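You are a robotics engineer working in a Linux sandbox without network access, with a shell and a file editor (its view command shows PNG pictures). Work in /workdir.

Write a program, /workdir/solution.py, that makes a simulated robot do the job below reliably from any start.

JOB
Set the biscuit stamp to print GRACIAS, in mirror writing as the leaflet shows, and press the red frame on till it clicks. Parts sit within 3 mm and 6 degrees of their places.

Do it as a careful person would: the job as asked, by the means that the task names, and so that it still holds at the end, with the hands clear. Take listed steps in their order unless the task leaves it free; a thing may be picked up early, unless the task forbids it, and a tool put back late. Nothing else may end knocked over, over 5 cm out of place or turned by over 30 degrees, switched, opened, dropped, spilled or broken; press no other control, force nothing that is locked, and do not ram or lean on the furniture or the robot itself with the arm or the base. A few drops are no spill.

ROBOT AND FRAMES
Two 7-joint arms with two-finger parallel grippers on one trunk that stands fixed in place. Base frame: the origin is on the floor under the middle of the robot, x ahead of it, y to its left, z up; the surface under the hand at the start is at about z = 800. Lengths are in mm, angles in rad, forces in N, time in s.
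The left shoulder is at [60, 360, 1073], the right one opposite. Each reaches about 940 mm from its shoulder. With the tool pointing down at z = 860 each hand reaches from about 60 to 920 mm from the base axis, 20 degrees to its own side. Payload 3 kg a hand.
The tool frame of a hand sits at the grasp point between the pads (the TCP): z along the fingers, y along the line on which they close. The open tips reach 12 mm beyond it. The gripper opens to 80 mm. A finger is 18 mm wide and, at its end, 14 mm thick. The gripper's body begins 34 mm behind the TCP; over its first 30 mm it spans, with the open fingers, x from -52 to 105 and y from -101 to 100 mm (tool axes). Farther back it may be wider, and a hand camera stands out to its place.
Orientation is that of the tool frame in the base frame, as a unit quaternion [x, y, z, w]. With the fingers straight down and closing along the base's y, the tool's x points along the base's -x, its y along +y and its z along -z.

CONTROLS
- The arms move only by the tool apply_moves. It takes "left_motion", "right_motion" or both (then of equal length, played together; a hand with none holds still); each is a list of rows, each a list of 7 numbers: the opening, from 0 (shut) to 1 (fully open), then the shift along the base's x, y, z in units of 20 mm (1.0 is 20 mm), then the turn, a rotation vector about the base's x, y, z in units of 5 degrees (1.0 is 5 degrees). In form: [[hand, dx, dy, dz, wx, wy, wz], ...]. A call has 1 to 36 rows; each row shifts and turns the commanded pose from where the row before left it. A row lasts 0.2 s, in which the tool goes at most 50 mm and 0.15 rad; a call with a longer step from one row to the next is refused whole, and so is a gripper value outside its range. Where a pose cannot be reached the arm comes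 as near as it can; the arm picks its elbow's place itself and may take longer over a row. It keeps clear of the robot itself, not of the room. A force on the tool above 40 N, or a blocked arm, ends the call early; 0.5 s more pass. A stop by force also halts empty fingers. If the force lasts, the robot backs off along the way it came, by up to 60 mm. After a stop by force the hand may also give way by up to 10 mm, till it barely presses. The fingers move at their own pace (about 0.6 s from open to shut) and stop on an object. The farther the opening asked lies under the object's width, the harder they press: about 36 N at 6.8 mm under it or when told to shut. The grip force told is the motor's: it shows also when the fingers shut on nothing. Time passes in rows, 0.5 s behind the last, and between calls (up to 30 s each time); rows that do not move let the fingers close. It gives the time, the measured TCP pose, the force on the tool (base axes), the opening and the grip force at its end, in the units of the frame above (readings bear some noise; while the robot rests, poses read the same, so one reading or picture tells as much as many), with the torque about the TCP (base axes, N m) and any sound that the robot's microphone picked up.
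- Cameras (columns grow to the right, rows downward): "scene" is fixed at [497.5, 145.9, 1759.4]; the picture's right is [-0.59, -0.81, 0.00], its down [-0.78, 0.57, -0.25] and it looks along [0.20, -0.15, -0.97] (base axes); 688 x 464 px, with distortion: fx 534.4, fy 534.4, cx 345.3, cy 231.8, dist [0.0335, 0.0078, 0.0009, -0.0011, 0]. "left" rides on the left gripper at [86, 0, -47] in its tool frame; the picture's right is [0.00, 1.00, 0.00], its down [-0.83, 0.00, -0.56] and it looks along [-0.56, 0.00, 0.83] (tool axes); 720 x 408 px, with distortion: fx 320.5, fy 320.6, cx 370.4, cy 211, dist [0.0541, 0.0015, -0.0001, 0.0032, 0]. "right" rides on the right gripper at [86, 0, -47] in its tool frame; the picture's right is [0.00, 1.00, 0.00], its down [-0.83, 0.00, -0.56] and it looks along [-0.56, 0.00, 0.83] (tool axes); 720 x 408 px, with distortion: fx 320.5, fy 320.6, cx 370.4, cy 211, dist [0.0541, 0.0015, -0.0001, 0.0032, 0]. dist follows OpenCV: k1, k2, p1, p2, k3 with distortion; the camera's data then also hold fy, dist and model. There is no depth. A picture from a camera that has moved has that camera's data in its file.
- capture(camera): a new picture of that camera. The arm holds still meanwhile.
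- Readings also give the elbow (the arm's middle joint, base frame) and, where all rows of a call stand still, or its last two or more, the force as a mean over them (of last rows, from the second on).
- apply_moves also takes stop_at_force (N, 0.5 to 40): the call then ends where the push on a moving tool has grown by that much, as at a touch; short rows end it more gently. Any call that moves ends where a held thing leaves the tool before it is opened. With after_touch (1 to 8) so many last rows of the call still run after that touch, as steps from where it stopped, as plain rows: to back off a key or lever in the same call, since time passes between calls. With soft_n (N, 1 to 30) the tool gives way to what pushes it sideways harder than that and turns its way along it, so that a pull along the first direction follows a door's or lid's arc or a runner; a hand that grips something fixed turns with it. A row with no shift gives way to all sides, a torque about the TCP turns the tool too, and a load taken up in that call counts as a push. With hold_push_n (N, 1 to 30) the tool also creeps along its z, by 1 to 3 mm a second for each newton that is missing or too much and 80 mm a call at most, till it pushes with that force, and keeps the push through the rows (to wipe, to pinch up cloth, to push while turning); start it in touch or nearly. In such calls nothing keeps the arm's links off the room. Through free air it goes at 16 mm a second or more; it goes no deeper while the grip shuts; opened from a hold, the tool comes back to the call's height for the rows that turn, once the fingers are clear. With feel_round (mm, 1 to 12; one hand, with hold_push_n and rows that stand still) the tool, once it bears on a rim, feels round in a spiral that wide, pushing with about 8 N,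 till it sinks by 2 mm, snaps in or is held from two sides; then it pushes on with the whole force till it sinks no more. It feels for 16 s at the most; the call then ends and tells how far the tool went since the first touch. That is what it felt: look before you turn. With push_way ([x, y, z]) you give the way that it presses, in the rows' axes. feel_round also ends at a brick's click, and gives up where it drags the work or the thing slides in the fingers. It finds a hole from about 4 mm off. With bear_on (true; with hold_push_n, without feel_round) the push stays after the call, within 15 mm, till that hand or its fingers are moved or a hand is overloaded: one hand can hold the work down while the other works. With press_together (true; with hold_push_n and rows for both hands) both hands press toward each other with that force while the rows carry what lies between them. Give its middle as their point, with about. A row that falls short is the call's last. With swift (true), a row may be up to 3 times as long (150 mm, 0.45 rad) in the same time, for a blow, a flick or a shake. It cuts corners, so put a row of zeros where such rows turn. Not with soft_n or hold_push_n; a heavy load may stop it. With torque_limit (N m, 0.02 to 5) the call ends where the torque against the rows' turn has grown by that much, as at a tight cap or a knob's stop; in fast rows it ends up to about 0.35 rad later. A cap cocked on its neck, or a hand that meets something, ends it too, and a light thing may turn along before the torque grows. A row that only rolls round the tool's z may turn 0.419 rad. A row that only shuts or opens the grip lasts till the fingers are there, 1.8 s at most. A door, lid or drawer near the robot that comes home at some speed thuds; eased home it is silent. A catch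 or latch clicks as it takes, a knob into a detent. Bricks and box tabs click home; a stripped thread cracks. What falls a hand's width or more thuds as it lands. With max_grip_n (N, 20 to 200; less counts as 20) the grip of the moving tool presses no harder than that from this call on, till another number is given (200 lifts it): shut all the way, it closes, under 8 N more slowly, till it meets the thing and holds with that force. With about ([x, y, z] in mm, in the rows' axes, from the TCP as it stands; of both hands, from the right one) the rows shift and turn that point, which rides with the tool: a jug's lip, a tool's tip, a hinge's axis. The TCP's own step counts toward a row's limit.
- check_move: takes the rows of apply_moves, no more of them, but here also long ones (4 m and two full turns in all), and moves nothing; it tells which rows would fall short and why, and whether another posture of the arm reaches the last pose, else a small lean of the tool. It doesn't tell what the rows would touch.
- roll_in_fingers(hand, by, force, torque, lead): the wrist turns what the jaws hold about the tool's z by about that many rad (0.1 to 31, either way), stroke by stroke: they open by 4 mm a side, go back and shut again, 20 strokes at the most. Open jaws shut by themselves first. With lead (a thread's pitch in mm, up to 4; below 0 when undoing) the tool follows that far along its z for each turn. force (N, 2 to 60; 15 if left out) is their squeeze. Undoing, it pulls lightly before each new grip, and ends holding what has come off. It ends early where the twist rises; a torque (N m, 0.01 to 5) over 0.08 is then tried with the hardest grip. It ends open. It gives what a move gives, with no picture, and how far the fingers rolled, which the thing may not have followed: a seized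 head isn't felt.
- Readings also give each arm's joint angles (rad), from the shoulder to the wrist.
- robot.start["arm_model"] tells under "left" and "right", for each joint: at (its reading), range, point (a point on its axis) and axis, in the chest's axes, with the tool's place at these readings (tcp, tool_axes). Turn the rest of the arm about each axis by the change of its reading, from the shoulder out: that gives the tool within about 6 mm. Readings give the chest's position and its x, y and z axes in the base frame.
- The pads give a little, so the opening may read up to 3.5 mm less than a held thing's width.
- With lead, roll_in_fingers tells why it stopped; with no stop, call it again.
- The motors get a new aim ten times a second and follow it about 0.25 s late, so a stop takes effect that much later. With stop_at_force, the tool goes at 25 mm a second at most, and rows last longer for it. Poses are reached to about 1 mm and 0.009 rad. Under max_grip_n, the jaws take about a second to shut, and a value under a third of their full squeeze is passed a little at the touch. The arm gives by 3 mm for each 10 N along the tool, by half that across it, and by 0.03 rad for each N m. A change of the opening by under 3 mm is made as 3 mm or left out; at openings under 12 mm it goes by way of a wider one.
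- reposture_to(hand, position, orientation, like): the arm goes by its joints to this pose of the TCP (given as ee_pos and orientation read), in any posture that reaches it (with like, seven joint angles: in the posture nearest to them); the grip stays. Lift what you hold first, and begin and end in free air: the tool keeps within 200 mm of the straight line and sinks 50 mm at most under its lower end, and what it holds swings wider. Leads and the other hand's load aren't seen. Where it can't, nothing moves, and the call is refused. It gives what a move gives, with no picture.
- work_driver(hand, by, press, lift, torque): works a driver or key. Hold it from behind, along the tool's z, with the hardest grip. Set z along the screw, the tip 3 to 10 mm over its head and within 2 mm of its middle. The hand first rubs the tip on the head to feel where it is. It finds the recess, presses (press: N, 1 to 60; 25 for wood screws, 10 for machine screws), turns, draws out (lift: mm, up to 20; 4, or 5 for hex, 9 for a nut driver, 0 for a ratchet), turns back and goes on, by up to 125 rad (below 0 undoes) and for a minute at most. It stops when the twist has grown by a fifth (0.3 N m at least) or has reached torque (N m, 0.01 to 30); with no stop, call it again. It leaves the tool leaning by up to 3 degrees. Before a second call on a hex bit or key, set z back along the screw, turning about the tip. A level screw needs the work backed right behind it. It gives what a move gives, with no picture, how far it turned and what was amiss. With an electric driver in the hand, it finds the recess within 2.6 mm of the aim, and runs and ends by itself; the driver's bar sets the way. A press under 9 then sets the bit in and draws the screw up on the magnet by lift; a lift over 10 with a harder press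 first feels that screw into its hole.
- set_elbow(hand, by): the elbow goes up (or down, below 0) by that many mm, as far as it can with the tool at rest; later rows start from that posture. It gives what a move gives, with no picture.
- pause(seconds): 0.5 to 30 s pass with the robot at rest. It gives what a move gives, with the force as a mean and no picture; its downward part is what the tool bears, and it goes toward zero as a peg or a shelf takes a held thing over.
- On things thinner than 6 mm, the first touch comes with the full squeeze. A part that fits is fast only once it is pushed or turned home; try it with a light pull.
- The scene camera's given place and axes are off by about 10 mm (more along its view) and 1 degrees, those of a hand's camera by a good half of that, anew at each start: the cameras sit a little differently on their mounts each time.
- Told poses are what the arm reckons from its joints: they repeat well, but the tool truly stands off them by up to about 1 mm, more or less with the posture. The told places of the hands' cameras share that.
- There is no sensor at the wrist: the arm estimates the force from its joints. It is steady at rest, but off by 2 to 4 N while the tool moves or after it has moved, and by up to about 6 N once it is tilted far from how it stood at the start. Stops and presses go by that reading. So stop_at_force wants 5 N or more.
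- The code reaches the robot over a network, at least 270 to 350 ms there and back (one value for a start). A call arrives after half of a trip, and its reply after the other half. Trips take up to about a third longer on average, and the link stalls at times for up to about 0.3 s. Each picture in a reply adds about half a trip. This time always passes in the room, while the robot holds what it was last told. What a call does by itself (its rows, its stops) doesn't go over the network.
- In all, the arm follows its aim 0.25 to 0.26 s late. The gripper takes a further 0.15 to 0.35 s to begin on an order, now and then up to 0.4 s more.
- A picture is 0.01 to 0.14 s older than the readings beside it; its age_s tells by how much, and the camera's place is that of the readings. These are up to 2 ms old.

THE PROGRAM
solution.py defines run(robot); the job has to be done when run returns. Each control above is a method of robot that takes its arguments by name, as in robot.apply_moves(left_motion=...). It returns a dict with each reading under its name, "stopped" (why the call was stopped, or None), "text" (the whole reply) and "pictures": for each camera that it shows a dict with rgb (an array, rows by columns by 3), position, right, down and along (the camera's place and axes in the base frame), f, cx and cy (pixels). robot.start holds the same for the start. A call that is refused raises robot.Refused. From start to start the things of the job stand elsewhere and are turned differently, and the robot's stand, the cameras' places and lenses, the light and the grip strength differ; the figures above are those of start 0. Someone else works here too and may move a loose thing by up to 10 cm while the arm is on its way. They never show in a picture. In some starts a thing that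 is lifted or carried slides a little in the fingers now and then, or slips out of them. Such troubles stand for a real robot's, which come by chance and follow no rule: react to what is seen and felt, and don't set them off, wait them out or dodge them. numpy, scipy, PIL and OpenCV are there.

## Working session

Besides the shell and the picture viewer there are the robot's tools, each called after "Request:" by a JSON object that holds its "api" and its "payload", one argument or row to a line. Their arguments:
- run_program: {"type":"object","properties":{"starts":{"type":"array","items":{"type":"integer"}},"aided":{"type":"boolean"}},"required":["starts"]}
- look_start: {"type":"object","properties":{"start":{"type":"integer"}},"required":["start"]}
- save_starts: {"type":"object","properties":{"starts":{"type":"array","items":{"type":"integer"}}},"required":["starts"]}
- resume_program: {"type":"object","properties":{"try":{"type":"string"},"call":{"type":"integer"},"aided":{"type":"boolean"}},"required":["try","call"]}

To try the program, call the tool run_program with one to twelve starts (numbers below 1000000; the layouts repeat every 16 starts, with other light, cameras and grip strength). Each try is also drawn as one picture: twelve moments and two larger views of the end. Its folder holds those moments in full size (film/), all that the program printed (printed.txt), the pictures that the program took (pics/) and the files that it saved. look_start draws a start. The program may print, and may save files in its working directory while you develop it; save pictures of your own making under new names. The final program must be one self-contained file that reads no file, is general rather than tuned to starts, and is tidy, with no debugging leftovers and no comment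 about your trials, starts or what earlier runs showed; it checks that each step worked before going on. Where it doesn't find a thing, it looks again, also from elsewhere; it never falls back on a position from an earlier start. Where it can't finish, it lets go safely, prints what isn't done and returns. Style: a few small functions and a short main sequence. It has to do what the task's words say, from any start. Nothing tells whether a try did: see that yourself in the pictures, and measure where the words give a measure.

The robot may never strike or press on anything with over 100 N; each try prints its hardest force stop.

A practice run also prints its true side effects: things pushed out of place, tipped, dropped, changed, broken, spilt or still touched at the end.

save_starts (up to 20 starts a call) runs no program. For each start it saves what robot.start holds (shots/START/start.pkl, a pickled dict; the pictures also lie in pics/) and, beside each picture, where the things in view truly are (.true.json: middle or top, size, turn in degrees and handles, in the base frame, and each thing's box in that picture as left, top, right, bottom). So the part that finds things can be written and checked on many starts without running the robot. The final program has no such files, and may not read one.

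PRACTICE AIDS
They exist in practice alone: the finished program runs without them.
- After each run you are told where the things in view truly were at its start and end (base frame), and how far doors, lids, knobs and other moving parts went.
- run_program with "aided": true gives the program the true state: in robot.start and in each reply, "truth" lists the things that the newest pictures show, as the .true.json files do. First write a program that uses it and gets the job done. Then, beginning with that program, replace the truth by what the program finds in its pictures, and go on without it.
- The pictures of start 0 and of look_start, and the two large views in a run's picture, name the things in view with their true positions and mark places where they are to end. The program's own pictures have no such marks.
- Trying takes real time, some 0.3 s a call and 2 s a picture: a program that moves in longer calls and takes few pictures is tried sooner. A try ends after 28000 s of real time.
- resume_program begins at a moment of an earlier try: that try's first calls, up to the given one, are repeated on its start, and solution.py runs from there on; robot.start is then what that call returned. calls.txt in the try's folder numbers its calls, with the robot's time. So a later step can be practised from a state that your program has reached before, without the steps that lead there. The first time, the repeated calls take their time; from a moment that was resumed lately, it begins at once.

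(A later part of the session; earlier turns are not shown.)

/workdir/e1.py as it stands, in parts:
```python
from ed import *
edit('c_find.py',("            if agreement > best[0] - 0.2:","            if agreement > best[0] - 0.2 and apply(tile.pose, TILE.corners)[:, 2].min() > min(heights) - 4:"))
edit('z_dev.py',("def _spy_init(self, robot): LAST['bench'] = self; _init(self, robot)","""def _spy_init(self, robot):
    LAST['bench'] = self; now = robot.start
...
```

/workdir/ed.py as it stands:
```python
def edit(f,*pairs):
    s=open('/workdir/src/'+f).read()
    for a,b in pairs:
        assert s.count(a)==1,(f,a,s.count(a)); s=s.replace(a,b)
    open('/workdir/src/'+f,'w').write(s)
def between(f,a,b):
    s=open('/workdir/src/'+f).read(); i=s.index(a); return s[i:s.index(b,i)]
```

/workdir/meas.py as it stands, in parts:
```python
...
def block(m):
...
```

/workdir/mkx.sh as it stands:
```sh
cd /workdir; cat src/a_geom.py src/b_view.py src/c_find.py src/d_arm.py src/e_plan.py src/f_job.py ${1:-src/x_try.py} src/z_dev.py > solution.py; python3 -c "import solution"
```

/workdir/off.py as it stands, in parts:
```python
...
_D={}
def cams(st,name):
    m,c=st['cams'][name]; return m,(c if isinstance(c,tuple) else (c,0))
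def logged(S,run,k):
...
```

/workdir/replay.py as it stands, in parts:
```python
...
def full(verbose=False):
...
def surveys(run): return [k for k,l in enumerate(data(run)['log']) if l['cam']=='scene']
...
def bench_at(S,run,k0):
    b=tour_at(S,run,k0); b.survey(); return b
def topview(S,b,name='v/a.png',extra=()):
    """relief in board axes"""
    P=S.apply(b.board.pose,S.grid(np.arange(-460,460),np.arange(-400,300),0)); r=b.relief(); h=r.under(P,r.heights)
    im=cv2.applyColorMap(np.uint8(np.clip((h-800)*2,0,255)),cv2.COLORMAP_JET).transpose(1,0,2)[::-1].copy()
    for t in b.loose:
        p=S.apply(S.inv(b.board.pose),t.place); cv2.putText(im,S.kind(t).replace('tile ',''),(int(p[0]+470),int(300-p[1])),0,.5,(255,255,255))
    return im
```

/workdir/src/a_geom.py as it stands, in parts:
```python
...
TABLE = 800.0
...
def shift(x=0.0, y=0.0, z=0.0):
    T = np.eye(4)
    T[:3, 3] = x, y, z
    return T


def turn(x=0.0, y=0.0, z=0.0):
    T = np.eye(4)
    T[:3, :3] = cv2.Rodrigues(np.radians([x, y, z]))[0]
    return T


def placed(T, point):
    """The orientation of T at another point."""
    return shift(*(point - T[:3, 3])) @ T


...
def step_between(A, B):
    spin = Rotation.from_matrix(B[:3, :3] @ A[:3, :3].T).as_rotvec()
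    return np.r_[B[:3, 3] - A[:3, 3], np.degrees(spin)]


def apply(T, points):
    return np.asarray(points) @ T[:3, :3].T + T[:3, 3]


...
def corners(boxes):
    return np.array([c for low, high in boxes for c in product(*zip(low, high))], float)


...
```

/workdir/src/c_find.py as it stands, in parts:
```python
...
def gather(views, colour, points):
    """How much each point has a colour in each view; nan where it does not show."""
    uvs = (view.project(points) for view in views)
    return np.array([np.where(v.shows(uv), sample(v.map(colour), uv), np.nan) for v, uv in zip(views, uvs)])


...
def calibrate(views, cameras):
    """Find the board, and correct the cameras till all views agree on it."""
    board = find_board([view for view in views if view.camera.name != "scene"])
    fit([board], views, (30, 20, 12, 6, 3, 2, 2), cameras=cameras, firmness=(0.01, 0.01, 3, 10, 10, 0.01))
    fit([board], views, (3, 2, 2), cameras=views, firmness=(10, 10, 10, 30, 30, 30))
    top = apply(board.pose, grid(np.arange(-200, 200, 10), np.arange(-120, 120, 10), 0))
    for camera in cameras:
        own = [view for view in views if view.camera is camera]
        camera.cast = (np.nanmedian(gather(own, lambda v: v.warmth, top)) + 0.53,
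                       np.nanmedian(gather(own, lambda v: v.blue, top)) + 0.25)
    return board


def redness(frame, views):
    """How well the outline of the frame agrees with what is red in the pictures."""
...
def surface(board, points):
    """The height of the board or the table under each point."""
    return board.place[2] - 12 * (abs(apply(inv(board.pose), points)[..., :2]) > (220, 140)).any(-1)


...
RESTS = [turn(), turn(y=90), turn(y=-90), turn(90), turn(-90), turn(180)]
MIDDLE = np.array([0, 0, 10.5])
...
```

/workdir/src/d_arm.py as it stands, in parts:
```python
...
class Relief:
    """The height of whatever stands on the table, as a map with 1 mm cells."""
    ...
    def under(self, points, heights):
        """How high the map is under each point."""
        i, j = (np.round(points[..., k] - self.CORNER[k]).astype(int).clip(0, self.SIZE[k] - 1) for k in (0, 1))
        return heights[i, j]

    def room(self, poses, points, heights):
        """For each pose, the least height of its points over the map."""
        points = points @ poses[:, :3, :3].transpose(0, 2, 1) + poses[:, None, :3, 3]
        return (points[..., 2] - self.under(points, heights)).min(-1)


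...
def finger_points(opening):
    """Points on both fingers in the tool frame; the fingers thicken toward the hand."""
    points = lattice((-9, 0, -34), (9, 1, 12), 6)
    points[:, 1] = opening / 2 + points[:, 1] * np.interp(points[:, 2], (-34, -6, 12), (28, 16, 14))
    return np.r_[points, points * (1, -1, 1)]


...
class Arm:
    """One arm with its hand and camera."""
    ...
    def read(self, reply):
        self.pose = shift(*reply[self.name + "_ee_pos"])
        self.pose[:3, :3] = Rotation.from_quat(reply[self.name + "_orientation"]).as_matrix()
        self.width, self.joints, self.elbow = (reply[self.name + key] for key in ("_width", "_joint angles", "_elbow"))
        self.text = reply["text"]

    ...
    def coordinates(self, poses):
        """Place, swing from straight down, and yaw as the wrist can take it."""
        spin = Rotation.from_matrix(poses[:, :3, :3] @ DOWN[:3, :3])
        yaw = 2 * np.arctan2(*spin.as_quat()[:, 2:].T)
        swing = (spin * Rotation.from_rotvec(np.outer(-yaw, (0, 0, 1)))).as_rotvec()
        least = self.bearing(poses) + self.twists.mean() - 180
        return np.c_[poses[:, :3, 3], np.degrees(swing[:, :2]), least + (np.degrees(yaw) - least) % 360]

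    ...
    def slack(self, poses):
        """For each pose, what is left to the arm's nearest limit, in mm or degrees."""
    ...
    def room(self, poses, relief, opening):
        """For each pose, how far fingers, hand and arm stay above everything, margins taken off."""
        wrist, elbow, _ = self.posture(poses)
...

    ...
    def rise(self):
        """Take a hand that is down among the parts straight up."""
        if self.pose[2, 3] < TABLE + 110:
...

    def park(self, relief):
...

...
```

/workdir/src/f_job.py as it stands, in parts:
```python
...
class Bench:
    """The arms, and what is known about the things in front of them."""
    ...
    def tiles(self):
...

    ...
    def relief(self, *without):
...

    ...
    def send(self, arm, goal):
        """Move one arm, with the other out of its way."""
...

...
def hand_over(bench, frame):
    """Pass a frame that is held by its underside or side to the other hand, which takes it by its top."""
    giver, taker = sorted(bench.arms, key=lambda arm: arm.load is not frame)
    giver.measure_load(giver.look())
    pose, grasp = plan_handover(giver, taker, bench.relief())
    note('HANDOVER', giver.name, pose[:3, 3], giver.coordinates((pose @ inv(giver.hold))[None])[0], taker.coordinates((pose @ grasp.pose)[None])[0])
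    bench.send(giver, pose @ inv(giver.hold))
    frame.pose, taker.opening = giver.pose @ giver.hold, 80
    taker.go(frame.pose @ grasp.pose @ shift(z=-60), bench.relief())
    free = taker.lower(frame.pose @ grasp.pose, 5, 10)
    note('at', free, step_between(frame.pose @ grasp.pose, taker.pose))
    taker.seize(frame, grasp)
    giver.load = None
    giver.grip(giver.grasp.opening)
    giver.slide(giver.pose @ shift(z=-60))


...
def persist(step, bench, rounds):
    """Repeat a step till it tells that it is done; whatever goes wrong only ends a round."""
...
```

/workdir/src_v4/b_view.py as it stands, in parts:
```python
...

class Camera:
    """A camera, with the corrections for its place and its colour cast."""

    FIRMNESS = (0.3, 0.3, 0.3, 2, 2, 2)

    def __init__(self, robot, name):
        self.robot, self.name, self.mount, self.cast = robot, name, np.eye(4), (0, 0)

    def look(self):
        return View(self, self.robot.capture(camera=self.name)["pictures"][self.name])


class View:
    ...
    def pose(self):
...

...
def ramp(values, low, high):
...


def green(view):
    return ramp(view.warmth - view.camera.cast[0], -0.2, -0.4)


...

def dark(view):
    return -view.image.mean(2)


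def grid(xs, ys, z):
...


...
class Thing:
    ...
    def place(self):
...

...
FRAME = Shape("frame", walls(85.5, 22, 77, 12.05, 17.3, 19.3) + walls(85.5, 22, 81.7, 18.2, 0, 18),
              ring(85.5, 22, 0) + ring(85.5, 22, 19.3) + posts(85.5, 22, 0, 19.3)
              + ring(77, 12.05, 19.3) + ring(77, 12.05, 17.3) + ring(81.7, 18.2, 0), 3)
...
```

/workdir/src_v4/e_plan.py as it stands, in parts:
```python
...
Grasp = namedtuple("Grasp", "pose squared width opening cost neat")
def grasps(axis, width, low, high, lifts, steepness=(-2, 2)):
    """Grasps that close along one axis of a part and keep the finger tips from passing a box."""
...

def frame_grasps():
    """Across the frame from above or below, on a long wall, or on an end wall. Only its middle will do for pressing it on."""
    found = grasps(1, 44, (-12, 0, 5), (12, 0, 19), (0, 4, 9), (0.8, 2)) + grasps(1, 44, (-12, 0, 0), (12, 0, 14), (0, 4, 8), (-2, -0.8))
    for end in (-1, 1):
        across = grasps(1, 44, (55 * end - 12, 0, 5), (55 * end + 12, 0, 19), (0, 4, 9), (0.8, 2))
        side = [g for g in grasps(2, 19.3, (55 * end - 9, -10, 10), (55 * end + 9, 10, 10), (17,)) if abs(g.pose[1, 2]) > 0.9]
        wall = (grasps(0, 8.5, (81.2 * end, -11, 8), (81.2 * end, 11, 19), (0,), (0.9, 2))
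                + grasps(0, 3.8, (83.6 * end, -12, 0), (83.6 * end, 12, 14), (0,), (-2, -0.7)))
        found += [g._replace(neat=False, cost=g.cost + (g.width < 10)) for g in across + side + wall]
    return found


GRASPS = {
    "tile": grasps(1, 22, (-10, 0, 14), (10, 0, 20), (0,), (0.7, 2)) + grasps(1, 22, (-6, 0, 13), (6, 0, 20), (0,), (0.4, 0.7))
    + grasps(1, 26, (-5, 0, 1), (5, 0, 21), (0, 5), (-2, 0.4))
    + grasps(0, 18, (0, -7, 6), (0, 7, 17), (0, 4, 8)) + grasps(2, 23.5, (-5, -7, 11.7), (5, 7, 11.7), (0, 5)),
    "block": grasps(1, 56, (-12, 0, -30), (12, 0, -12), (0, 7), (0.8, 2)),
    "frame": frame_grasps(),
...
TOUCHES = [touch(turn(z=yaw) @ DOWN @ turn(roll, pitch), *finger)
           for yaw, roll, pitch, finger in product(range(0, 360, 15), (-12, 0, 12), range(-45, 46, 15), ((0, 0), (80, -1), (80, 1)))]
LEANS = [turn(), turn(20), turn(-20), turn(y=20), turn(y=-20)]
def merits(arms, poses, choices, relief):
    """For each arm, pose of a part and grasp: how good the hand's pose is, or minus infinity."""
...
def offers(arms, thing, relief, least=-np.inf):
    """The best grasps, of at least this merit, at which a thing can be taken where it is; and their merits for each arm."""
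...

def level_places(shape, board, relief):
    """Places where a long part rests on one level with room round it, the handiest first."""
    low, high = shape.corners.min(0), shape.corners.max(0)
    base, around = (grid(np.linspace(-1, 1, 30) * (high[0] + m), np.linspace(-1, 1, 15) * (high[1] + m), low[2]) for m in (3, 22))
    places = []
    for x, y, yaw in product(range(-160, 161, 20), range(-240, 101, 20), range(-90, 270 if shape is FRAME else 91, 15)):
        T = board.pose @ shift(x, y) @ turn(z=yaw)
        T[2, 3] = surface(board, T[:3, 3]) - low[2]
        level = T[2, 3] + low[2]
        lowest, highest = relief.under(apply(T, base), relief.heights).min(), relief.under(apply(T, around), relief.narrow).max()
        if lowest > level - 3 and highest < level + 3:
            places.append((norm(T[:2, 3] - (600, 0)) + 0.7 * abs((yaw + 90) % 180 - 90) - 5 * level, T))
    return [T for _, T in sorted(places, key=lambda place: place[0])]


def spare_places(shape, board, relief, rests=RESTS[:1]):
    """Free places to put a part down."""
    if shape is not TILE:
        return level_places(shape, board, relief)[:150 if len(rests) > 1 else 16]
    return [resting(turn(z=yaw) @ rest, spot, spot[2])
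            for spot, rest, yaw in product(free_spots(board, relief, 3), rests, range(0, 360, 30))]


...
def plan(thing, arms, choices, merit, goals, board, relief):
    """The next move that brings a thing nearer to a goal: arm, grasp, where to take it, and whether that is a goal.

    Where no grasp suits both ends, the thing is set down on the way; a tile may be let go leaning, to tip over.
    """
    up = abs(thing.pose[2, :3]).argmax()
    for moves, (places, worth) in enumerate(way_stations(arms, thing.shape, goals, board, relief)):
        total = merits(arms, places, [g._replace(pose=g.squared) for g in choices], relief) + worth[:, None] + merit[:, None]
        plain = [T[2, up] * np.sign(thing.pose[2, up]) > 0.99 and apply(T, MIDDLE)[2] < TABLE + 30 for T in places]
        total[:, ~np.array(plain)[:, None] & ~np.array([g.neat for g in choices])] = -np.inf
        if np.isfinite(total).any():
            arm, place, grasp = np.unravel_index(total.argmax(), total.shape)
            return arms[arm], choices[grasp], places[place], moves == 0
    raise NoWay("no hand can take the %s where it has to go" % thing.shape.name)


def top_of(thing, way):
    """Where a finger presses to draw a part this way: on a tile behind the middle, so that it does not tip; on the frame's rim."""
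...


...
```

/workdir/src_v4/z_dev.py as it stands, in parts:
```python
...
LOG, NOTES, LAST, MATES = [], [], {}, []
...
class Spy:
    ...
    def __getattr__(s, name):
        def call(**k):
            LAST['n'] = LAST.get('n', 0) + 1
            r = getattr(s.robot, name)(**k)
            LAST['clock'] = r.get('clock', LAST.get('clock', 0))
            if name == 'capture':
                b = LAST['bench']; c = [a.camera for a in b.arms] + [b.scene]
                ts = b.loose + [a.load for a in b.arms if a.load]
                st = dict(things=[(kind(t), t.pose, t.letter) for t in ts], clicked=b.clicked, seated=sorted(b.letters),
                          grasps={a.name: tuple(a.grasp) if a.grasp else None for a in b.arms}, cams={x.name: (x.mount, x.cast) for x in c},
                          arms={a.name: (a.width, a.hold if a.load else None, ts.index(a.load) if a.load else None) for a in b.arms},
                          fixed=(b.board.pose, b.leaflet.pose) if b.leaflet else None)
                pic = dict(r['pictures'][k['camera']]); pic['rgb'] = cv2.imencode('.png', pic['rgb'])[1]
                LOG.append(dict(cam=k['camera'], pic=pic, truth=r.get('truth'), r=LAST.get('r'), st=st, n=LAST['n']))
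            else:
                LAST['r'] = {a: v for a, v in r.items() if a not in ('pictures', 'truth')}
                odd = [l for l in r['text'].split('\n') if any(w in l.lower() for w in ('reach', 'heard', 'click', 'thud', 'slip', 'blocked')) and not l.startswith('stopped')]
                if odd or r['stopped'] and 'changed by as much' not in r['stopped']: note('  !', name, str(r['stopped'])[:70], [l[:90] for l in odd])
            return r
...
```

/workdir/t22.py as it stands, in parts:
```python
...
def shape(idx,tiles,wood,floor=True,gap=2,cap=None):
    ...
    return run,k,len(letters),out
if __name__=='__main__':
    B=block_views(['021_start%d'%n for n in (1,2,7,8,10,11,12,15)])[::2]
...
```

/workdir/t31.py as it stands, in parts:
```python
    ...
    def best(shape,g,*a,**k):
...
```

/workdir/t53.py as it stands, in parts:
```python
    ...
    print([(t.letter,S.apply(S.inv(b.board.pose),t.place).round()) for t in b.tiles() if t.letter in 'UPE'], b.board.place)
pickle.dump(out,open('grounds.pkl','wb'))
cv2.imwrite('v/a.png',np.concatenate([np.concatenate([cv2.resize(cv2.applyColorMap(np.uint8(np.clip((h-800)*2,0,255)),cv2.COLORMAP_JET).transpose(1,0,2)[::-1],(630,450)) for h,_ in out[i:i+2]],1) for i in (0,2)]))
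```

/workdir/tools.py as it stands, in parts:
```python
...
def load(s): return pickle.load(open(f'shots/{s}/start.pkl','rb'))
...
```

```bash
cd /workdir; export OMP_NUM_THREADS=1 OPENBLAS_NUM_THREADS=1; cat > t55.py <<'E'
# survey regression: run[:i,j] ...
from replay import *
import sys
S=full()
for a in sys.argv[1:]:
    run,_,sel=a.partition(':'); ks=surveys(run)
    for i in ([int(x) for x in sel.split(',')] if sel else [0]):
        N=[]; S.note=lambda *a:N.append(a)
        try: b=bench_at(S,run,ks[i])
        except S.Trouble as e: print(run,i,e); continue
        P=S.apply(b.board.pose,S.grid(np.arange(-330,400,2),np.arange(-300,-100,2),0)); junk=(b.ground.under(P,b.ground.heights)>820).sum()*4
        P=S.apply(b.board.pose,S.grid(np.arange(250,400,2),np.arange(0,150,2),0)); dough=(b.ground.under(P,b.ground.heights)>820).sum()*4
        print(run,i,''.join(sorted(t.letter or '?' for t in b.tiles())),sorted(b.letters),'B%.2f F%.2f'%tuple(n[2] for n in N if n[0]=='survey'),'closer',sum(n[0]=='CLOSER' for n in N),'false',sum(n[0]=='  spot' and len(n)==3 for n in N),'junk',junk,'dough',dough,flush=True)
    off._D.clear()
E
A="032_start16:0,1 032_start102 032_start106:0,1 032_start116:0,1 032_start121 032_start152 032_start108"; B="028_start19:0,1,3 028_start20 028_start25:0,1 028_start26:0,2 028_start29 028_start30"
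python3 t55.py $A > o0.txt 2>&1 & python3 t55.py $B > o1.txt 2>&1; wait; cat o0.txt o1.txt
python3 - <<'E'
from ed import *
edit('b_view.py',
("self.robot, self.name, self.mount, self.cast = robot, name, np.eye(4), (0, 0)","self.robot, self.name, self.mount, self.cast = robot, name, np.eye(4), USUAL"),
('''class Camera:''','''Cast = namedtuple("Cast", "board table blue")  # the warmth of board and table, and how blue the board is
USUAL = Cast(-0.53, 0.22, -0.25)


class Camera:'''),
(between('b_view.py','def green(view)','def dark(view)'),'''def warmth(view):
    cast = view.camera.cast
    return USUAL.board + (view.warmth - cast.board) * (USUAL.table - USUAL.board) / (cast.table - cast.board)


def blue(view):
    return view.blue - view.camera.cast.blue + USUAL.blue


def green(view):
    return ramp(warmth(view), -0.2, -0.4)


def scarlet(view):
    return ramp(warmth(view), 0.4, 0.7)


def foreign(view):
    """Neither board nor table; nan where the frame is in the way."""
    return np.where(scarlet(view) > 0.3, np.nan, (1 - green(view)) * ramp(warmth(view), 0.2, 0.1))


def pale(view):
    """Paler than wood and dough."""
    return foreign(view) * ramp(blue(view), -0.42, -0.28)


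def paper(view):
    return np.nan_to_num(pale(view))


def cream(view):
    """Pale like a tile, not bluish like the tray; or too bright to tell."""
    return np.maximum(pale(view) * ramp(blue(view), -0.02, -0.08), ramp(view.image[..., 1], 235, 250))


'''))
edit('c_find.py',
(between('c_find.py','    top = apply(board.pose, grid(np.arange(-200, 200, 10)','    return board\n\n\ndef redness'),'''    top = apply(board.pose, grid(np.arange(-200, 200, 10), np.arange(-120, 120, 10), 0))
    table = apply(board.pose, grid(np.arange(-300, 300, 10), np.arange(-280, -160, 10), -12))
    for camera in cameras:
        own = [view for view in views if view.camera is camera]
        shown = gather(own, lambda v: v.warmth, top), gather(own, lambda v: v.warmth, table), gather(own, lambda v: v.blue, top)
        camera.cast = Cast(*(np.nanmedian(np.r_[values.ravel(), [usual] * 100]) for values, usual in zip(shown, USUAL)))
'''))
s=open('off.py').read()
s=s.replace("m,c=st['cams'][name]; return m,(c if isinstance(c,tuple) else (c,0))","m,c=st['cams'][name]; c=c if isinstance(c,tuple) else (c,0); return m,CAST(*(c if len(c)==3 else (c[0]-.53,c[0]+.22,c[1]-.25)))").replace("_D={}","_D={}\nimport collections; CAST=collections.namedtuple('Cast','board table blue')")
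open('off.py','w').write(s)
edit('z_dev.py',("cams={x.name: (x.mount, x.cast) for x in c}","cams={x.name: (x.mount, tuple(x.cast)) for x in c}"))
E
python3 t55.py $A > o0.txt 2>&1 & python3 t55.py $B > o1.txt 2>&1; wait; echo; cat o0.txt o1.txt
```

```text
032_start16 0 AACEGIPRSU [] B0.73 F0.80 closer 0 false 0 junk 0 dough 8336
032_start16 1 AACEGIPRSU [] B0.71 F0.76 closer 1 false 0 junk 35540 dough 0
032_start102 0 AACEGIPRSU [] B0.81 F0.81 closer 0 false 1 junk 0 dough 7728
032_start106 0 AACEGIPRSU [] B0.74 F0.77 closer 0 false 0 junk 1168 dough 7992
032_start106 1 AACEGIPRSU [] B0.70 F0.79 closer 0 false 2 junk 1504 dough 7920
032_start116 0 AACEGIPRSU [] B0.71 F0.75 closer 0 false 0 junk 4648 dough 9216
032_start116 1 AACEGIPRSU [] B0.74 F0.74 closer 0 false 0 junk 33648 dough 10084
032_start121 0 AACEGIPRSU [] B0.68 F0.64 closer 0 false 0 junk 0 dough 8176
032_start152 0 ??ACEGPRSU [] B0.76 F0.82 closer 2 false 0 junk 1312 dough 8392
032_start108 0 AACEGIPRSU [] B0.81 F0.81 closer 0 false 2 junk 0 dough 7712
028_start19 0 ?AACEGIPSU [] B0.81 F0.84 closer 1 false 0 junk 0 dough 8384
028_start19 1 ACEIPSU [0, 1, 2] B0.84 F0.77 closer 0 false 0 junk 0 dough 8416
028_start19 3 AEPSU [0, 1, 2, 3, 4] B0.84 F0.83 closer 0 false 1 junk 0 dough 8464
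028_start20 0 AACEGIPRSU [] B0.77 F0.81 closer 0 false 0 junk 8836 dough 8872
028_start25 0 AACEGIPRSU [] B0.79 F0.72 closer 0 false 0 junk 8048 dough 8992
028_start25 1 AEPSU [0, 1, 2, 3, 4] B0.78 F0.79 closer 0 false 3 junk 2584 dough 8864
028_start26 0 AACEGIPRSU [] B0.68 F0.78 closer 0 false 0 junk 0 dough 8208
028_start26 2 ?EPSU [0, 1, 2, 3, 4] B0.73 F0.80 closer 1 false 0 junk 0 dough 8600
028_start29 0 ?ACEGIPRSU [] B0.70 F0.80 closer 1 false 0 junk 0 dough 8192
028_start30 0 AACEGIPRSU [] B0.72 F0.71 closer 0 false 0 junk 0 dough 8400

032_start16 0 AACEGIPRSU [] B0.73 F0.80 closer 0 false 0 junk 0 dough 8160
032_start16 1 AACEGIPRSU [] B0.71 F0.76 closer 0 false 0 junk 0 dough 8112
032_start102 0 AACEGIPRSU [] B0.81 F0.81 closer 0 false 1 junk 0 dough 7744
032_start106 0 AACEGIPRSU [] B0.74 F0.77 closer 0 false 0 junk 0 dough 7472
032_start106 1 AACEGIPRSU [] B0.70 F0.79 closer 0 false 0 junk 0 dough 7664
032_start116 0 AACEGIPRSU [] B0.71 F0.75 closer 0 false 0 junk 0 dough 7824
032_start116 1 AACEGIPRSU [] B0.74 F0.74 closer 0 false 0 junk 0 dough 7512
032_start121 0 AACEGIPRSU [] B0.68 F0.64 closer 0 false 0 junk 0 dough 7824
032_start152 0 ??ACEGPRSU [] B0.76 F0.82 closer 2 false 0 junk 0 dough 8000
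032_start108 0 AACEGIPRSU [] B0.81 F0.81 closer 0 false 2 junk 0 dough 7696
028_start19 0 ?AACEGIPSU [] B0.81 F0.84 closer 1 false 0 junk 0 dough 8576
028_start19 1 ACEIPSU [0, 1, 2] B0.84 F0.77 closer 0 false 0 junk 0 dough 8592
028_start19 3 AEPSU [0, 1, 2, 3, 4] B0.84 F0.84 closer 0 false 0 junk 0 dough 8720
028_start20 0 AACEGIPRSU [] B0.77 F0.81 closer 0 false 0 junk 8836 dough 9072
028_start25 0 AACEGIPRSU [] B0.79 F0.72 closer 0 false 0 junk 8048 dough 8848
028_start25 1 AEPSU [0, 1, 2, 3, 4] B0.78 F0.79 closer 0 false 3 junk 888 dough 8736
028_start26 0 AACEGIPRSU [] B0.68 F0.78 closer 0 false 0 junk 0 dough 8328
028_start26 2 ?EPSU [0, 1, 2, 3, 4] B0.73 F0.80 closer 1 false 0 junk 0 dough 8472
028_start29 0 ?ACEGIPRSU [] B0.70 F0.80 closer 1 false 0 junk 0 dough 8400
028_start30 0 AACEGIPRSU [] B0.72 F0.71 closer 0 false 0 junk 0 dough 8656
```

```bash
cd /workdir; export OMP_NUM_THREADS=1 OPENBLAS_NUM_THREADS=1; python3 t53.py >/dev/null; cat > fuzz.py <<'E'
# planner-only dry runs on random layouts:  fuzz.py [-v] [-b] seed|a-b ...
from replay import *
import sys,re
S=full(); G=pickle.load(open('grounds.pkl','rb')); START=pickle.load(open('shots/100/start.pkl','rb'))
V='-v' in sys.argv; BLOCKS='-b' in sys.argv; PIC='-p' in sys.argv
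class R: start=START
def drop(shape,x,y,yaw,board,rest=np.eye(4)):
    base=board.pose@S.shift(x,y)@S.turn(z=yaw); pts=S.apply(rest,shape.hull); c=pts.mean(0); best=None
    for p,r in sorted(S.product(range(-12,13,1),range(-28,29,2)),key=lambda a:abs(a[0])+abs(a[1])) if shape is not S.TILE else [(0,0)]:
        T=base@S.turn(r,p)@S.shift(*-c); P=S.apply(T,pts); lift=(S.surface(board,P)-P[:,2]).max()
        if best is None or lift<best[0]-0.05: best=lift,S.shift(z=lift)@T@rest
    return best[1]
def layout(seed):
    g=np.random.default_rng(seed); rev=g.random()<.45; U=g.uniform
    b=S.Bench(R()); x,y=(U(590,730),U(-20,110)) if rev else (U(620,760),U(-150,20))
    b.board=S.Thing(S.BOARD,S.shift(x,y,812)@S.turn(z=90 if rev else -90)); h,lf=G[g.integers(len(G))]; b.leaflet=S.Thing(S.LEAFLET,b.board.pose@lf)
    cells=S.grid(*(lo+np.arange(n) for lo,n in zip(S.Relief.CORNER,S.Relief.SIZE)),0)[...,:2]; Ti=S.inv(b.board.pose); q=(cells@Ti[:2,:2].T+Ti[:2,3]).round().astype(int)
    b.ground=S.Relief(h[(q[...,0]+700).clip(0,1399),(q[...,1]+500).clip(0,999)])
    for l,p in (('P',(190,-20)),('E',(-135,60)),('U',(-190,-25))): b.loose.append(S.Thing(S.TILE,b.board.pose@S.shift(*p),l))
    def put(shape,xs,ys,yaws,letter=None,rests=(np.eye(4),)):
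        r=b.relief()
        while 1:
            T=drop(shape,U(*xs),U(*ys),U(*yaws),b.board,rests[g.integers(len(rests))]); P=S.apply(T,shape.hull)
            if (r.under(P,r.narrow)>S.surface(b.board,P)+(14 if shape is not S.TILE else 2)).any() or S.norm(T[:2,3])>925: continue
            if shape is S.TILE and np.ptp(S.surface(b.board,P))>0: continue
            b.loose.append(S.Thing(shape,T,letter)); return b.loose[-1]
    b.block=put(S.BLOCK,(-80,80),(-190,-100),(-90,90)) if BLOCKS or g.random()<.3 else put(S.BLOCK,(-8,8),(56,64),(-15,15) if g.random()<.3 else (0,0))
    b.frame=put(S.FRAME,(-200,240),(-190,-60),(0,180))
    for l in 'GRACIAS': put(S.TILE,(-215,300),(-110,160),(0,360),l,[np.eye(4)]*30+S.RESTS[1:5])
    return b,rev
def follow(self,poses,**o):
    P=np.array(poses); sl=self.slack(P).min()
    if sl<-10: LOG.append(('slack',round(sl)))
    self.pose=poses[-1]; self.text='snap'; LOG.append(('rows',len(poses))); return True
def lower(self,goal,step,force):
    if (step,force)==(1.5,6) and not self.load: self.pose=S.shift(z=5)@goal; return False
    if step==1 and force>20: self.text='snap'; return False
    self.pose=goal; return True
def grip(self,o): self.opening=o; self.width=o
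_seize=S.Arm.seize
def seize(self,thing,grasp):
    self.grip=lambda o:None; self.width=grasp.width; self.opening=0; _seize(self,thing,grasp); del self.grip
def track(self,arm,thing):
    if arm.load: arm.load.pose=arm.pose@arm.hold
    class v: pose=arm.pose@arm.eye
    return v
def mate(bench,arm,place,entry,spread):
    bench.send(arm,S.shift(z=entry+34)@place@S.inv(arm.hold)); arm.pose=place@S.inv(arm.hold)
def survey(self):
    for a in self.arms: a.rise(); a.opening=0 if a.load else 80; a.park(self.relief())
S.Arm.follow,S.Arm.lower,S.Arm.grip,S.Arm.seize,S.Bench.track,S.mate,S.Bench.survey=follow,lower,grip,seize,track,mate,survey
S.Arm.unwind=S.Arm.look=S.Arm.measure_load=S.Bench.inspect=lambda *a:None; S.holds=lambda *a:True; S.print=lambda *a:None
def tn(t):
    LOG.append(('TROUBLE',str(t)))
    if not isinstance(t,S.Trouble): raise t
S.trouble_note=tn; S.note=lambda *a:LOG.append(a)
def brief():
    s=''
    for a in LOG:
        if a[0]=='PLAN': s+=' %s%s%s%s'%(a[1].replace('tile ','')[0],'' if a[3][3] else '!','' if a[6] else '~','' if max(a[4],a[5])<35 else '/')
        elif a[0] in('DRAG','ROOM','HANDOVER'): s+=' %s:%s'%(a[0][0].lower(),a[1].replace('tile ','')[0])
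        elif a[0] in('TROUBLE','slack'): s+=' [%s]'%a[1]
    return s
if __name__=='__main__':
  ims=[]
  for a in [a for a in sys.argv[1:] if a[0]!='-']:
    lo,_,hi=a.partition('-')
    for seed in range(int(lo),int(hi or lo)+1):
        t0=time.time(); LOG=[]; b,rev=layout(seed); p=b.block.place.round(); yaw=np.degrees(np.arctan2(*b.block.pose[1::-1,0]))
        S.persist(S.assemble,b,2); ok=b.clicked
        print(seed,'ok  ' if ok else 'FAIL','rev' if rev else '   ','%d,%d blk %d,%d,%d'%(*b.board.place[:2],*p[:2],yaw),brief(),'%ds'%(time.time()-t0),flush=True)
        if V:
            for l in LOG:
                if l[0] not in('rows','at','width','down'): print('    ',*l)
        if PIC: ims.append(cv2.resize(topview(S,b),(600,456)))
  if PIC:
    while len(ims)%2: ims.append(ims[0]*0)
    cv2.imwrite('v/a.png',np.concatenate([np.concatenate(ims[i:i+2],1) for i in range(0,len(ims),2)]))
E
timeout 550 python3 fuzz.py 0-19 > o0.txt 2>&1 & timeout 550 python3 fuzz.py -b 20-39 > o1.txt 2>&1; wait; cat o0.txt o1.txt | cut -c1-200
```

```text
0 ok       657,-143 blk 720,-145,-90  G~ G R A C!~ C I A S f 3s
1 ok       753,-125 blk 812,-131,-90  G~ G~/ G R A C!~ C d:I I~ I~/ I A!~ A d:S S~ S f 11s
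2 ok   rev 631,85 blk 575,81,90  G R!~ R~/ R A C I d:A A~/ A S f 7s
3 ok   rev 623,84 blk 771,73,28  b G R A C~/ C d:I I A S f 7s
4 ok       691,15 blk 749,11,-90  G R A C I~ I A!~ A~/ A S!~ S f 5s
5 FAIL     733,-62 blk 578,-44,-171  b [no hand can get at a part] [no hand can get at a part] 7s
6 ok       668,-87 blk 727,-90,-90  G R!~ R A~ A C I A~/ A S f 5s
7 ok       745,-18 blk 808,-10,-90  b G R A C I A S f 2s
8 ok   rev 728,21 blk 669,20,90  G R!~ R A~ A~ A C I A S f!~ f 5s
9 ok       660,-47 blk 724,-53,-90  G!~ G R~ R~/ R A!~ A C~ C I A S f 6s
10 ok       649,-9 blk 712,-12,-92  G R A C I A~ A~/ A S f 3s
11 ok   rev 659,58 blk 845,127,23  d:G d:G [no hand can get at a part] b G R~ R A C~/ C I A~ A~/ A S f 13s
12 ok   rev 722,4 blk 666,7,101  G R~ R~/ R A C I A S f 3s
13 ok       739,-12 blk 603,-84,-179  b G!~ G R A!~ A d:C C I A~ A~/ A S f 9s
14 ok       670,-30 blk 732,-35,-90  G R!~ R A C~ C~/ C I~ I A!~ A~/ A S f 7s
15 ok       734,-91 blk 793,-95,-91  G~ G R~ R A C I~ I A!~ A S~ S f 5s
16 ok       680,-134 blk 743,-140,-103  G!~ G R A C I A S f 3s
17 ok       642,-55 blk 488,-37,-70  b G R A C~/ C I A S f 3s
18 ok   rev 690,16 blk 630,19,90  G d:R R~ R A~ A C I A S!~ S f 7s
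19 ok   rev 719,15 blk 659,20,90  G R A~ A C~ C I~ I A S~ S f!~ f 5s
20 FAIL rev 654,-4 blk 840,-18,17  d:G d:G [no hand can get at a part] [no hand can get at a part] 14s
21 ok       704,-29 blk 603,-50,-103  b G R A C I A S f 3s
22 ok   rev 617,-8 blk 719,-15,153  b G~ G R~ R A!~ A/ C I A S f~ f 7s
23 ok       709,-128 blk 597,-153,-143  b G R A C I d:A A~ A~/ A S f 8s
24 ok   rev 646,54 blk 785,65,157  b G d:R R~ R A C~ C~/ C I!~ I A~/ A S f~ f 11s
25 ok   rev 590,8 blk 764,-72,178  b G R~ R~/ R A C I A S f!~ f 5s
26 ok       652,-138 blk 512,-189,-65  b G R A C I A~ A~/ A S f 4s
27 ok       663,-129 blk 545,-198,-178  b G R~ R A C I~ I~/ I A S f 4s
28 ok       743,-19 blk 582,52,-22  b G!~ G R A C!~ C I~ I~/ I A!~ A S f 6s
29 FAIL rev 660,47 blk 853,-13,70  d:G d:G [no hand can get at a part] [no hand can get at a part] 9s
30 ok   rev 650,-8 blk 762,37,58  b G R A C I A S~ S~/ S f 4s
31 ok       629,-35 blk 441,-64,-170  b G R A/ C I A S f 3s
32 ok   rev 670,29 blk 773,59,174  G R A~ A C~ C I A~ A S~ S~/ S f!~ f 8s
33 ok   rev 669,98 blk 829,112,135  b G R A C I A S f 3s
34 FAIL rev 712,11 blk 831,9,158  G!~ G R!~ R A C I d:A d:A d:A [no hand can get at a part] [no hand can get at a part] 19s
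35 FAIL rev 654,101 blk 844,37,81  d:G d:G [no hand can get at a part] [no hand can get at a part] 10s
36 ok   rev 645,96 blk 793,126,96  b G R A C I~ I~/ I A~ A~/ A S f 6s
37 FAIL     712,-138 blk 561,-109,-3  b G R A [no hand can get at a part] [no hand can get at a part] 9s
38 ok       654,-27 blk 467,-96,-29  b G R A~ A C I!~ I A S f 4s
39 ok       695,-126 blk 577,-140,-152  b G R A C d:I I A~ A S~ S~/ S f 8s
```

```bash
cd /workdir; export OMP_NUM_THREADS=1 OPENBLAS_NUM_THREADS=1; python3 - <<'E'
from ed import *
edit('e_plan.py',
('''def frame_grasps():''','''def block_grasps():
    """Across the block, at its middle or toward an end; if need be at an angle, so that the pads swing it round."""
    found = []
    for x, yaw in product((0, -35, 35, -70, 70), (0, -15, 15)):
        for g in grasps(1, 56, (x - 12, 0, -30), (x + 12, 0, -12), (0, 7), (0.75, 2)):
            pose, cost = placed(turn(z=yaw) @ g.pose, g.pose[:3, 3]), g.cost + abs(x) / 35 + abs(yaw) / 7
            found.append(Grasp(pose, g.pose, 56, 80 if yaw else 68, cost, not yaw))
    return found


def frame_grasps():'''),
('''grasps(1, 56, (-12, 0, -30), (12, 0, -12), (0, 7), (0.8, 2)),''','''block_grasps(),'''),
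('''apply(T, MIDDLE)[2] < TABLE + 30 for T in places]''','''apply(T, thing.shape.corners)[:, 2].min() < TABLE + 20 for T in places]'''))
E
rm -f v/a.png; python3 fuzz.py -b 20 29 35 34 37 & python3 fuzz.py 5 11; wait; python3 fuzz.py -p 5 >/dev/null; cp v/a.png v/b.png; python3 fuzz.py -b -p 34 37 > /dev/null; python3 -c "
import cv2,numpy as np; cv2.imwrite('v/a.png',np.concatenate([cv2.imread('v/b.png'),cv2.imread('v/a.png')]))"
```

```text
5 FAIL     733,-62 blk 578,-44,-171  b [no hand can get at a part] [no hand can get at a part] 7s
20 FAIL rev 654,-4 blk 840,-18,17  d:G d:G [no hand can get at a part] [no hand can get at a part] 14s
29 ok   rev 660,47 blk 853,-13,70  b/ G~ G~/ G R A C I A S f 4s
11 ok   rev 659,58 blk 845,127,23  d:G d:G [no hand can get at a part] b G R~ R A C~/ C I A~ A~/ A S f 13s
35 ok   rev 654,101 blk 844,37,81  b/ G R A C I A S f 3s
34 ok   rev 712,11 blk 831,9,158  b G!~ G R!~ R A C I A!~ A~ A~/ A S f 8s
37 FAIL     712,-138 blk 561,-109,-3  b G R A [no hand can get at a part] [no hand can get at a part] 9s
```

View /workdir/v/a.png

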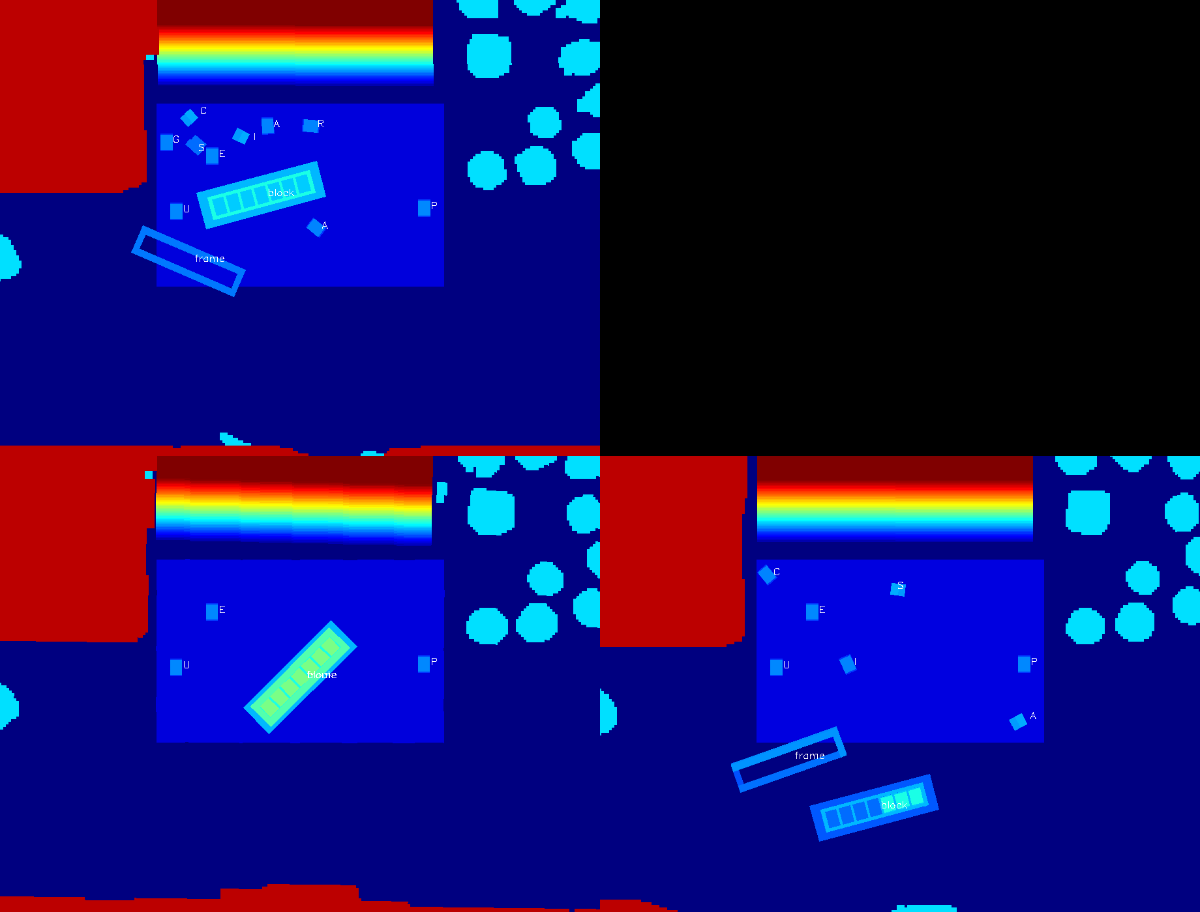

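```bash
cd /workdir; export OMP_NUM_THREADS=1 OPENBLAS_NUM_THREADS=1; python3 - <<'E'
from ed import *
edit('e_plan.py',("product(range(0, 360, 15), (-12, 0, 12), range(-45, 46, 15), ((0, 0), (80, -1), (80, 1)))","product(range(0, 360, 15), range(-36, 37, 12), range(-45, 46, 15), ((0, 0), (80, -1), (80, 1)))"))
E
python3 fuzz.py -b 37 & python3 fuzz.py 5; wait; cat > t56.py <<'E'
import sys; sys.argv+=['-b']
from fuzz import *
import fuzz; fuzz.LOG=[]
b,rev=layout(20); r=b.relief(b.block)
c,m=S.offers(b.arms,b.block,r); print(len(c),m.max(1)); print(len(S.level_places(S.BLOCK,b.board,r)))
cv2.imwrite('v/a.png',topview(S,b))
E
rm -f v/a.png; python3 t56.py
```

```text
5 FAIL     733,-62 blk 578,-44,-171  b [no hand can get at a part] [no hand can get at a part] 10s
37 FAIL     712,-138 blk 561,-109,-3  b G R A [no hand can get at a part] [no hand can get at a part] 16s
58 [-3.33 -1.78]
74
```

```bash
cd /workdir; export OMP_NUM_THREADS=1 OPENBLAS_NUM_THREADS=1; cat >> t56.py <<'E'
P=S.level_places(S.BLOCK,b.board,r)
print(np.array([S.step_between(np.eye(4),S.inv(b.board.pose)@T)[[0,1,2,5]] for T in P[::6]]).round().T)
M=S.merits(b.arms,P,[g._replace(pose=g.squared) for g in c],r)+m[:,None]; print(M.max((0,2)).round(1))
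M=S.merits(b.arms,P,S.GRASPS['block'],r); print(M.max((0,2)).round(1))
E
python3 t56.py
```

```text
58 [-3.33 -1.78]
74
[[   0.  -60.   40. -140.  -40.    0.  -80. -140.   80. -160.  120.  140. -160.]
 [-200. -200. -220. -200. -240. -240. -240. -220. -240. -220. -240. -240. -240.]
 [  27.   27.   27.   27.   27.   27.   27.   27.   27.   27.   27.   27.   27.]
 [   0.    0.    0.    0.    0.  -15.    0.    0.  -15.    0.  -15.  -15.   15.]]
[-inf -inf -inf -inf -inf -inf -inf -inf -inf -inf -inf -inf -inf -inf -inf -inf -inf -inf -inf -inf -inf -inf -inf -inf -inf -inf -inf -inf -inf -inf -inf -inf -inf -inf -inf -inf -inf -inf -inf
 -inf -inf -inf -inf -inf -inf -inf -inf -inf -inf -inf -inf -inf -inf -inf -inf -inf -6.7 -inf -inf -inf -inf -inf -inf -inf -6.6 -inf -inf -inf -inf -inf -inf -inf -inf -5.4]
[-8.  -7.8 -7.8 -7.6 -6.8 -6.8 -6.6 -5.7 -inf -inf -5.6 -inf -inf -inf -inf -inf -4.7 -inf -4.5 -inf -inf -inf -inf -inf -inf -inf -inf -inf -4.  -inf -inf -inf -inf -inf -inf -inf -inf -inf -inf
 -inf -inf -inf -8.7 -inf -inf -inf -inf -inf -inf -inf -inf -7.3 -inf -inf -8.  -inf -3.6 -6.7 -inf -inf -inf -inf -6.6 -inf -3.5 -inf -inf -inf -6.5 -inf -inf -5.9 -inf -3. ]
```

View /workdir/v/a.png

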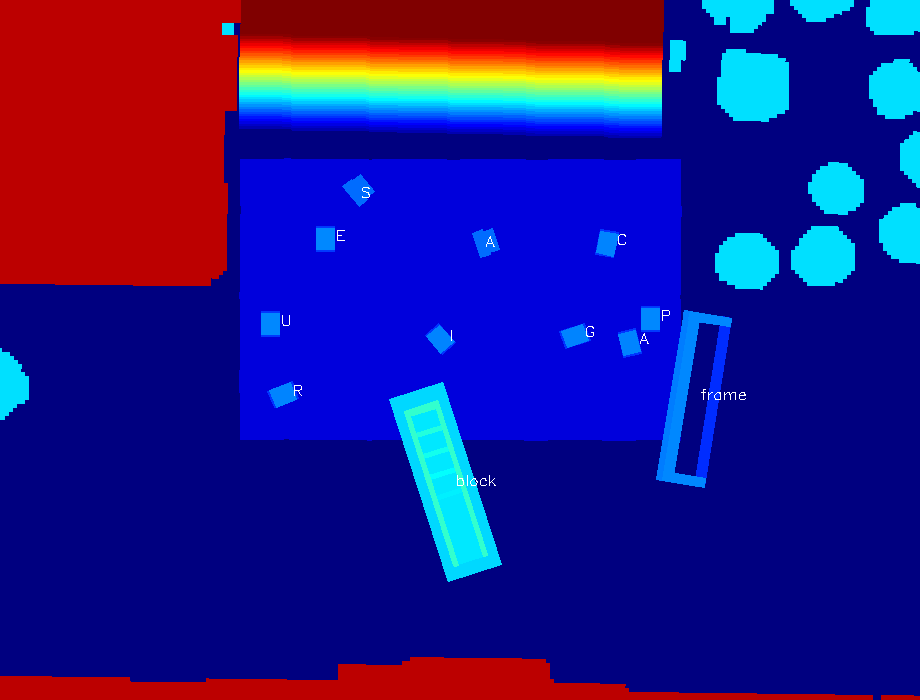

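```bash
cd /workdir; export OMP_NUM_THREADS=1 OPENBLAS_NUM_THREADS=1; python3 - <<'E'
from ed import *
edit('e_plan.py',(between('e_plan.py','def level_places','def spare_places'),'''def level_places(shape, board, relief):
    """Places where a long part rests on one level; those near the middle of the arms' reach and with room round them first."""
    low, high = shape.corners.min(0), shape.corners.max(0)
    areas = np.array([grid(np.linspace(-1, 1, 30) * (high[0] + m), np.linspace(-1, 1, 15) * (high[1] + m), 0) for m in (4, 13, 22)])
    places = []
    for x, y, yaw in product(range(-160, 161, 20), range(-240, 101, 20), range(-90, 270 if shape is FRAME else 91, 15)):
        T = board.pose @ shift(x, y) @ turn(z=yaw)
        T[2, 3] = level = surface(board, T[:3, 3])
        tight = relief.under(apply(T, areas), relief.narrow).max((1, 2)) > level + 3
        if not tight[0] and relief.under(apply(T, areas[0]), relief.heights).min() > level - 3:
            cost = norm(T[:2, 3] - (600, 0)) + 0.7 * abs((yaw + 90) % 180 - 90) - 5 * level + 60 * tight.sum()
            places.append((cost, T @ shift(z=-low[2])))
    return [T for _, T in sorted(places, key=lambda place: place[0])]


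'''))
E
python3 fuzz.py -b 20; python3 fuzz.py 11; cat > t56.py <<'E'
import sys; sys.argv+=['-b']
from fuzz import *
import fuzz; fuzz.LOG=[]
b,rev=layout(37); t=[t for t in b.tiles() if t.letter=='C'][0]; r=b.relief(t); print(t.place,S.apply(S.inv(b.board.pose),t.place))
T=S.top_of(t,np.array([1.,0,0]))@np.array([g.pose for g in S.TOUCHES]); op=np.array([g.opening for g in S.TOUCHES]); lean=np.degrees(np.arccos(-T[:,2,2]))
for a in b.arms:
    sl=a.slack(T); room=np.where(op>0,a.room(T,r,80),a.room(T,r,0)); fr=np.where(op>0,r.room(T,S.finger_points(80),r.narrow),r.room(T,S.finger_points(0),r.narrow)); hr=r.room(T,S.HAND,r.wide)
    for i in np.argsort(-np.minimum(sl,room))[:6]: print(a.name,op[i],a.coordinates(T[i][None])[0].round(),'lean %.0f slack %.0f room %.0f finger %.0f hand %.0f'%(lean[i],sl[i],room[i],fr[i],hr[i]))
    for i in np.argsort(-room)[:3]: print('  ',a.name,op[i],a.coordinates(T[i][None])[0].round(),'lean %.0f slack %.0f room %.0f finger %.0f hand %.0f'%(lean[i],sl[i],room[i],fr[i],hr[i]))
E
python3 t56.py
```

```text
20 ok   rev 654,-4 blk 840,-18,17  b G R A C I A~/ A S~ S~/ S f 5s
11 ok   rev 659,58 blk 845,127,23  b G R~ R A C~ C~/ C I A~ A~/ A S f 7s
[830.02  66.39 811.9 ] [-204.66  117.38   -0.1 ]
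left 0 [ 833.   61.  852.   37.  -35. -105.] lean 51 slack -3 room -5 finger 21 hand -2
left 80 [ 858.   44.  874.   34.  -46. -105.] lean 58 slack -5 room 8 finger 21 hand 11
left 80 [863.  60. 876.  30. -36. -90.] lean 47 slack -10 room 2 finger 21 hand 5
left 80 [861.  77. 876.  24. -31. -75.] lean 39 slack -3 room -11 finger 21 hand -8
left 0 [830.  62. 853.  45. -36. -90.] lean 58 slack -11 room -13 finger 21 hand -10
left 0 [834.  67. 852.  30. -24. -90.] lean 38 slack -11 room -13 finger 21 hand -10
   left 80 [779.  52. 858.  26.  19. 105.] lean 32 slack -98 room 17 finger 21 hand 20
   left 80 [863.  60. 876.  30. -36.  90.] lean 47 slack -213 room 17 finger 21 hand 20
   left 80 [ 867.   45.  866.   37.  -35. -105.] lean 51 slack -35 room 14 finger 15 hand 24
right 80 [780.  64. 848.  45.  -0. -90.] lean 45 slack 6 room -0 finger 21 hand 3
right 0 [834.  62. 852.  45. -24. -90.] lean 51 slack -1 room 4 finger 21 hand 7
right 80 [785.  59. 840.  32.  -4. 105.] lean 32 slack 5 room -1 finger 2 hand 2
right 0 [ 837.   61.  850.   40.  -23. -105.] lean 47 slack -1 room 1 finger 21 hand 4
right 80 [780.  68. 848.  30.  -0. -90.] lean 30 slack -4 room -5 finger 21 hand -2
right 80 [863.  60. 876.  30. -36.  90.] lean 47 slack -7 room 17 finger 21 hand 20
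   right 80 [779.  52. 858.  26.  19. 105.] lean 32 slack -59 room 17 finger 21 hand 20
   right 80 [863.  60. 876.  30. -36.  90.] lean 47 slack -7 room 17 finger 21 hand 20
   right 80 [ 867.   45.  866.   37.  -35. -105.] lean 51 slack -11 room 14 finger 15 hand 24
```

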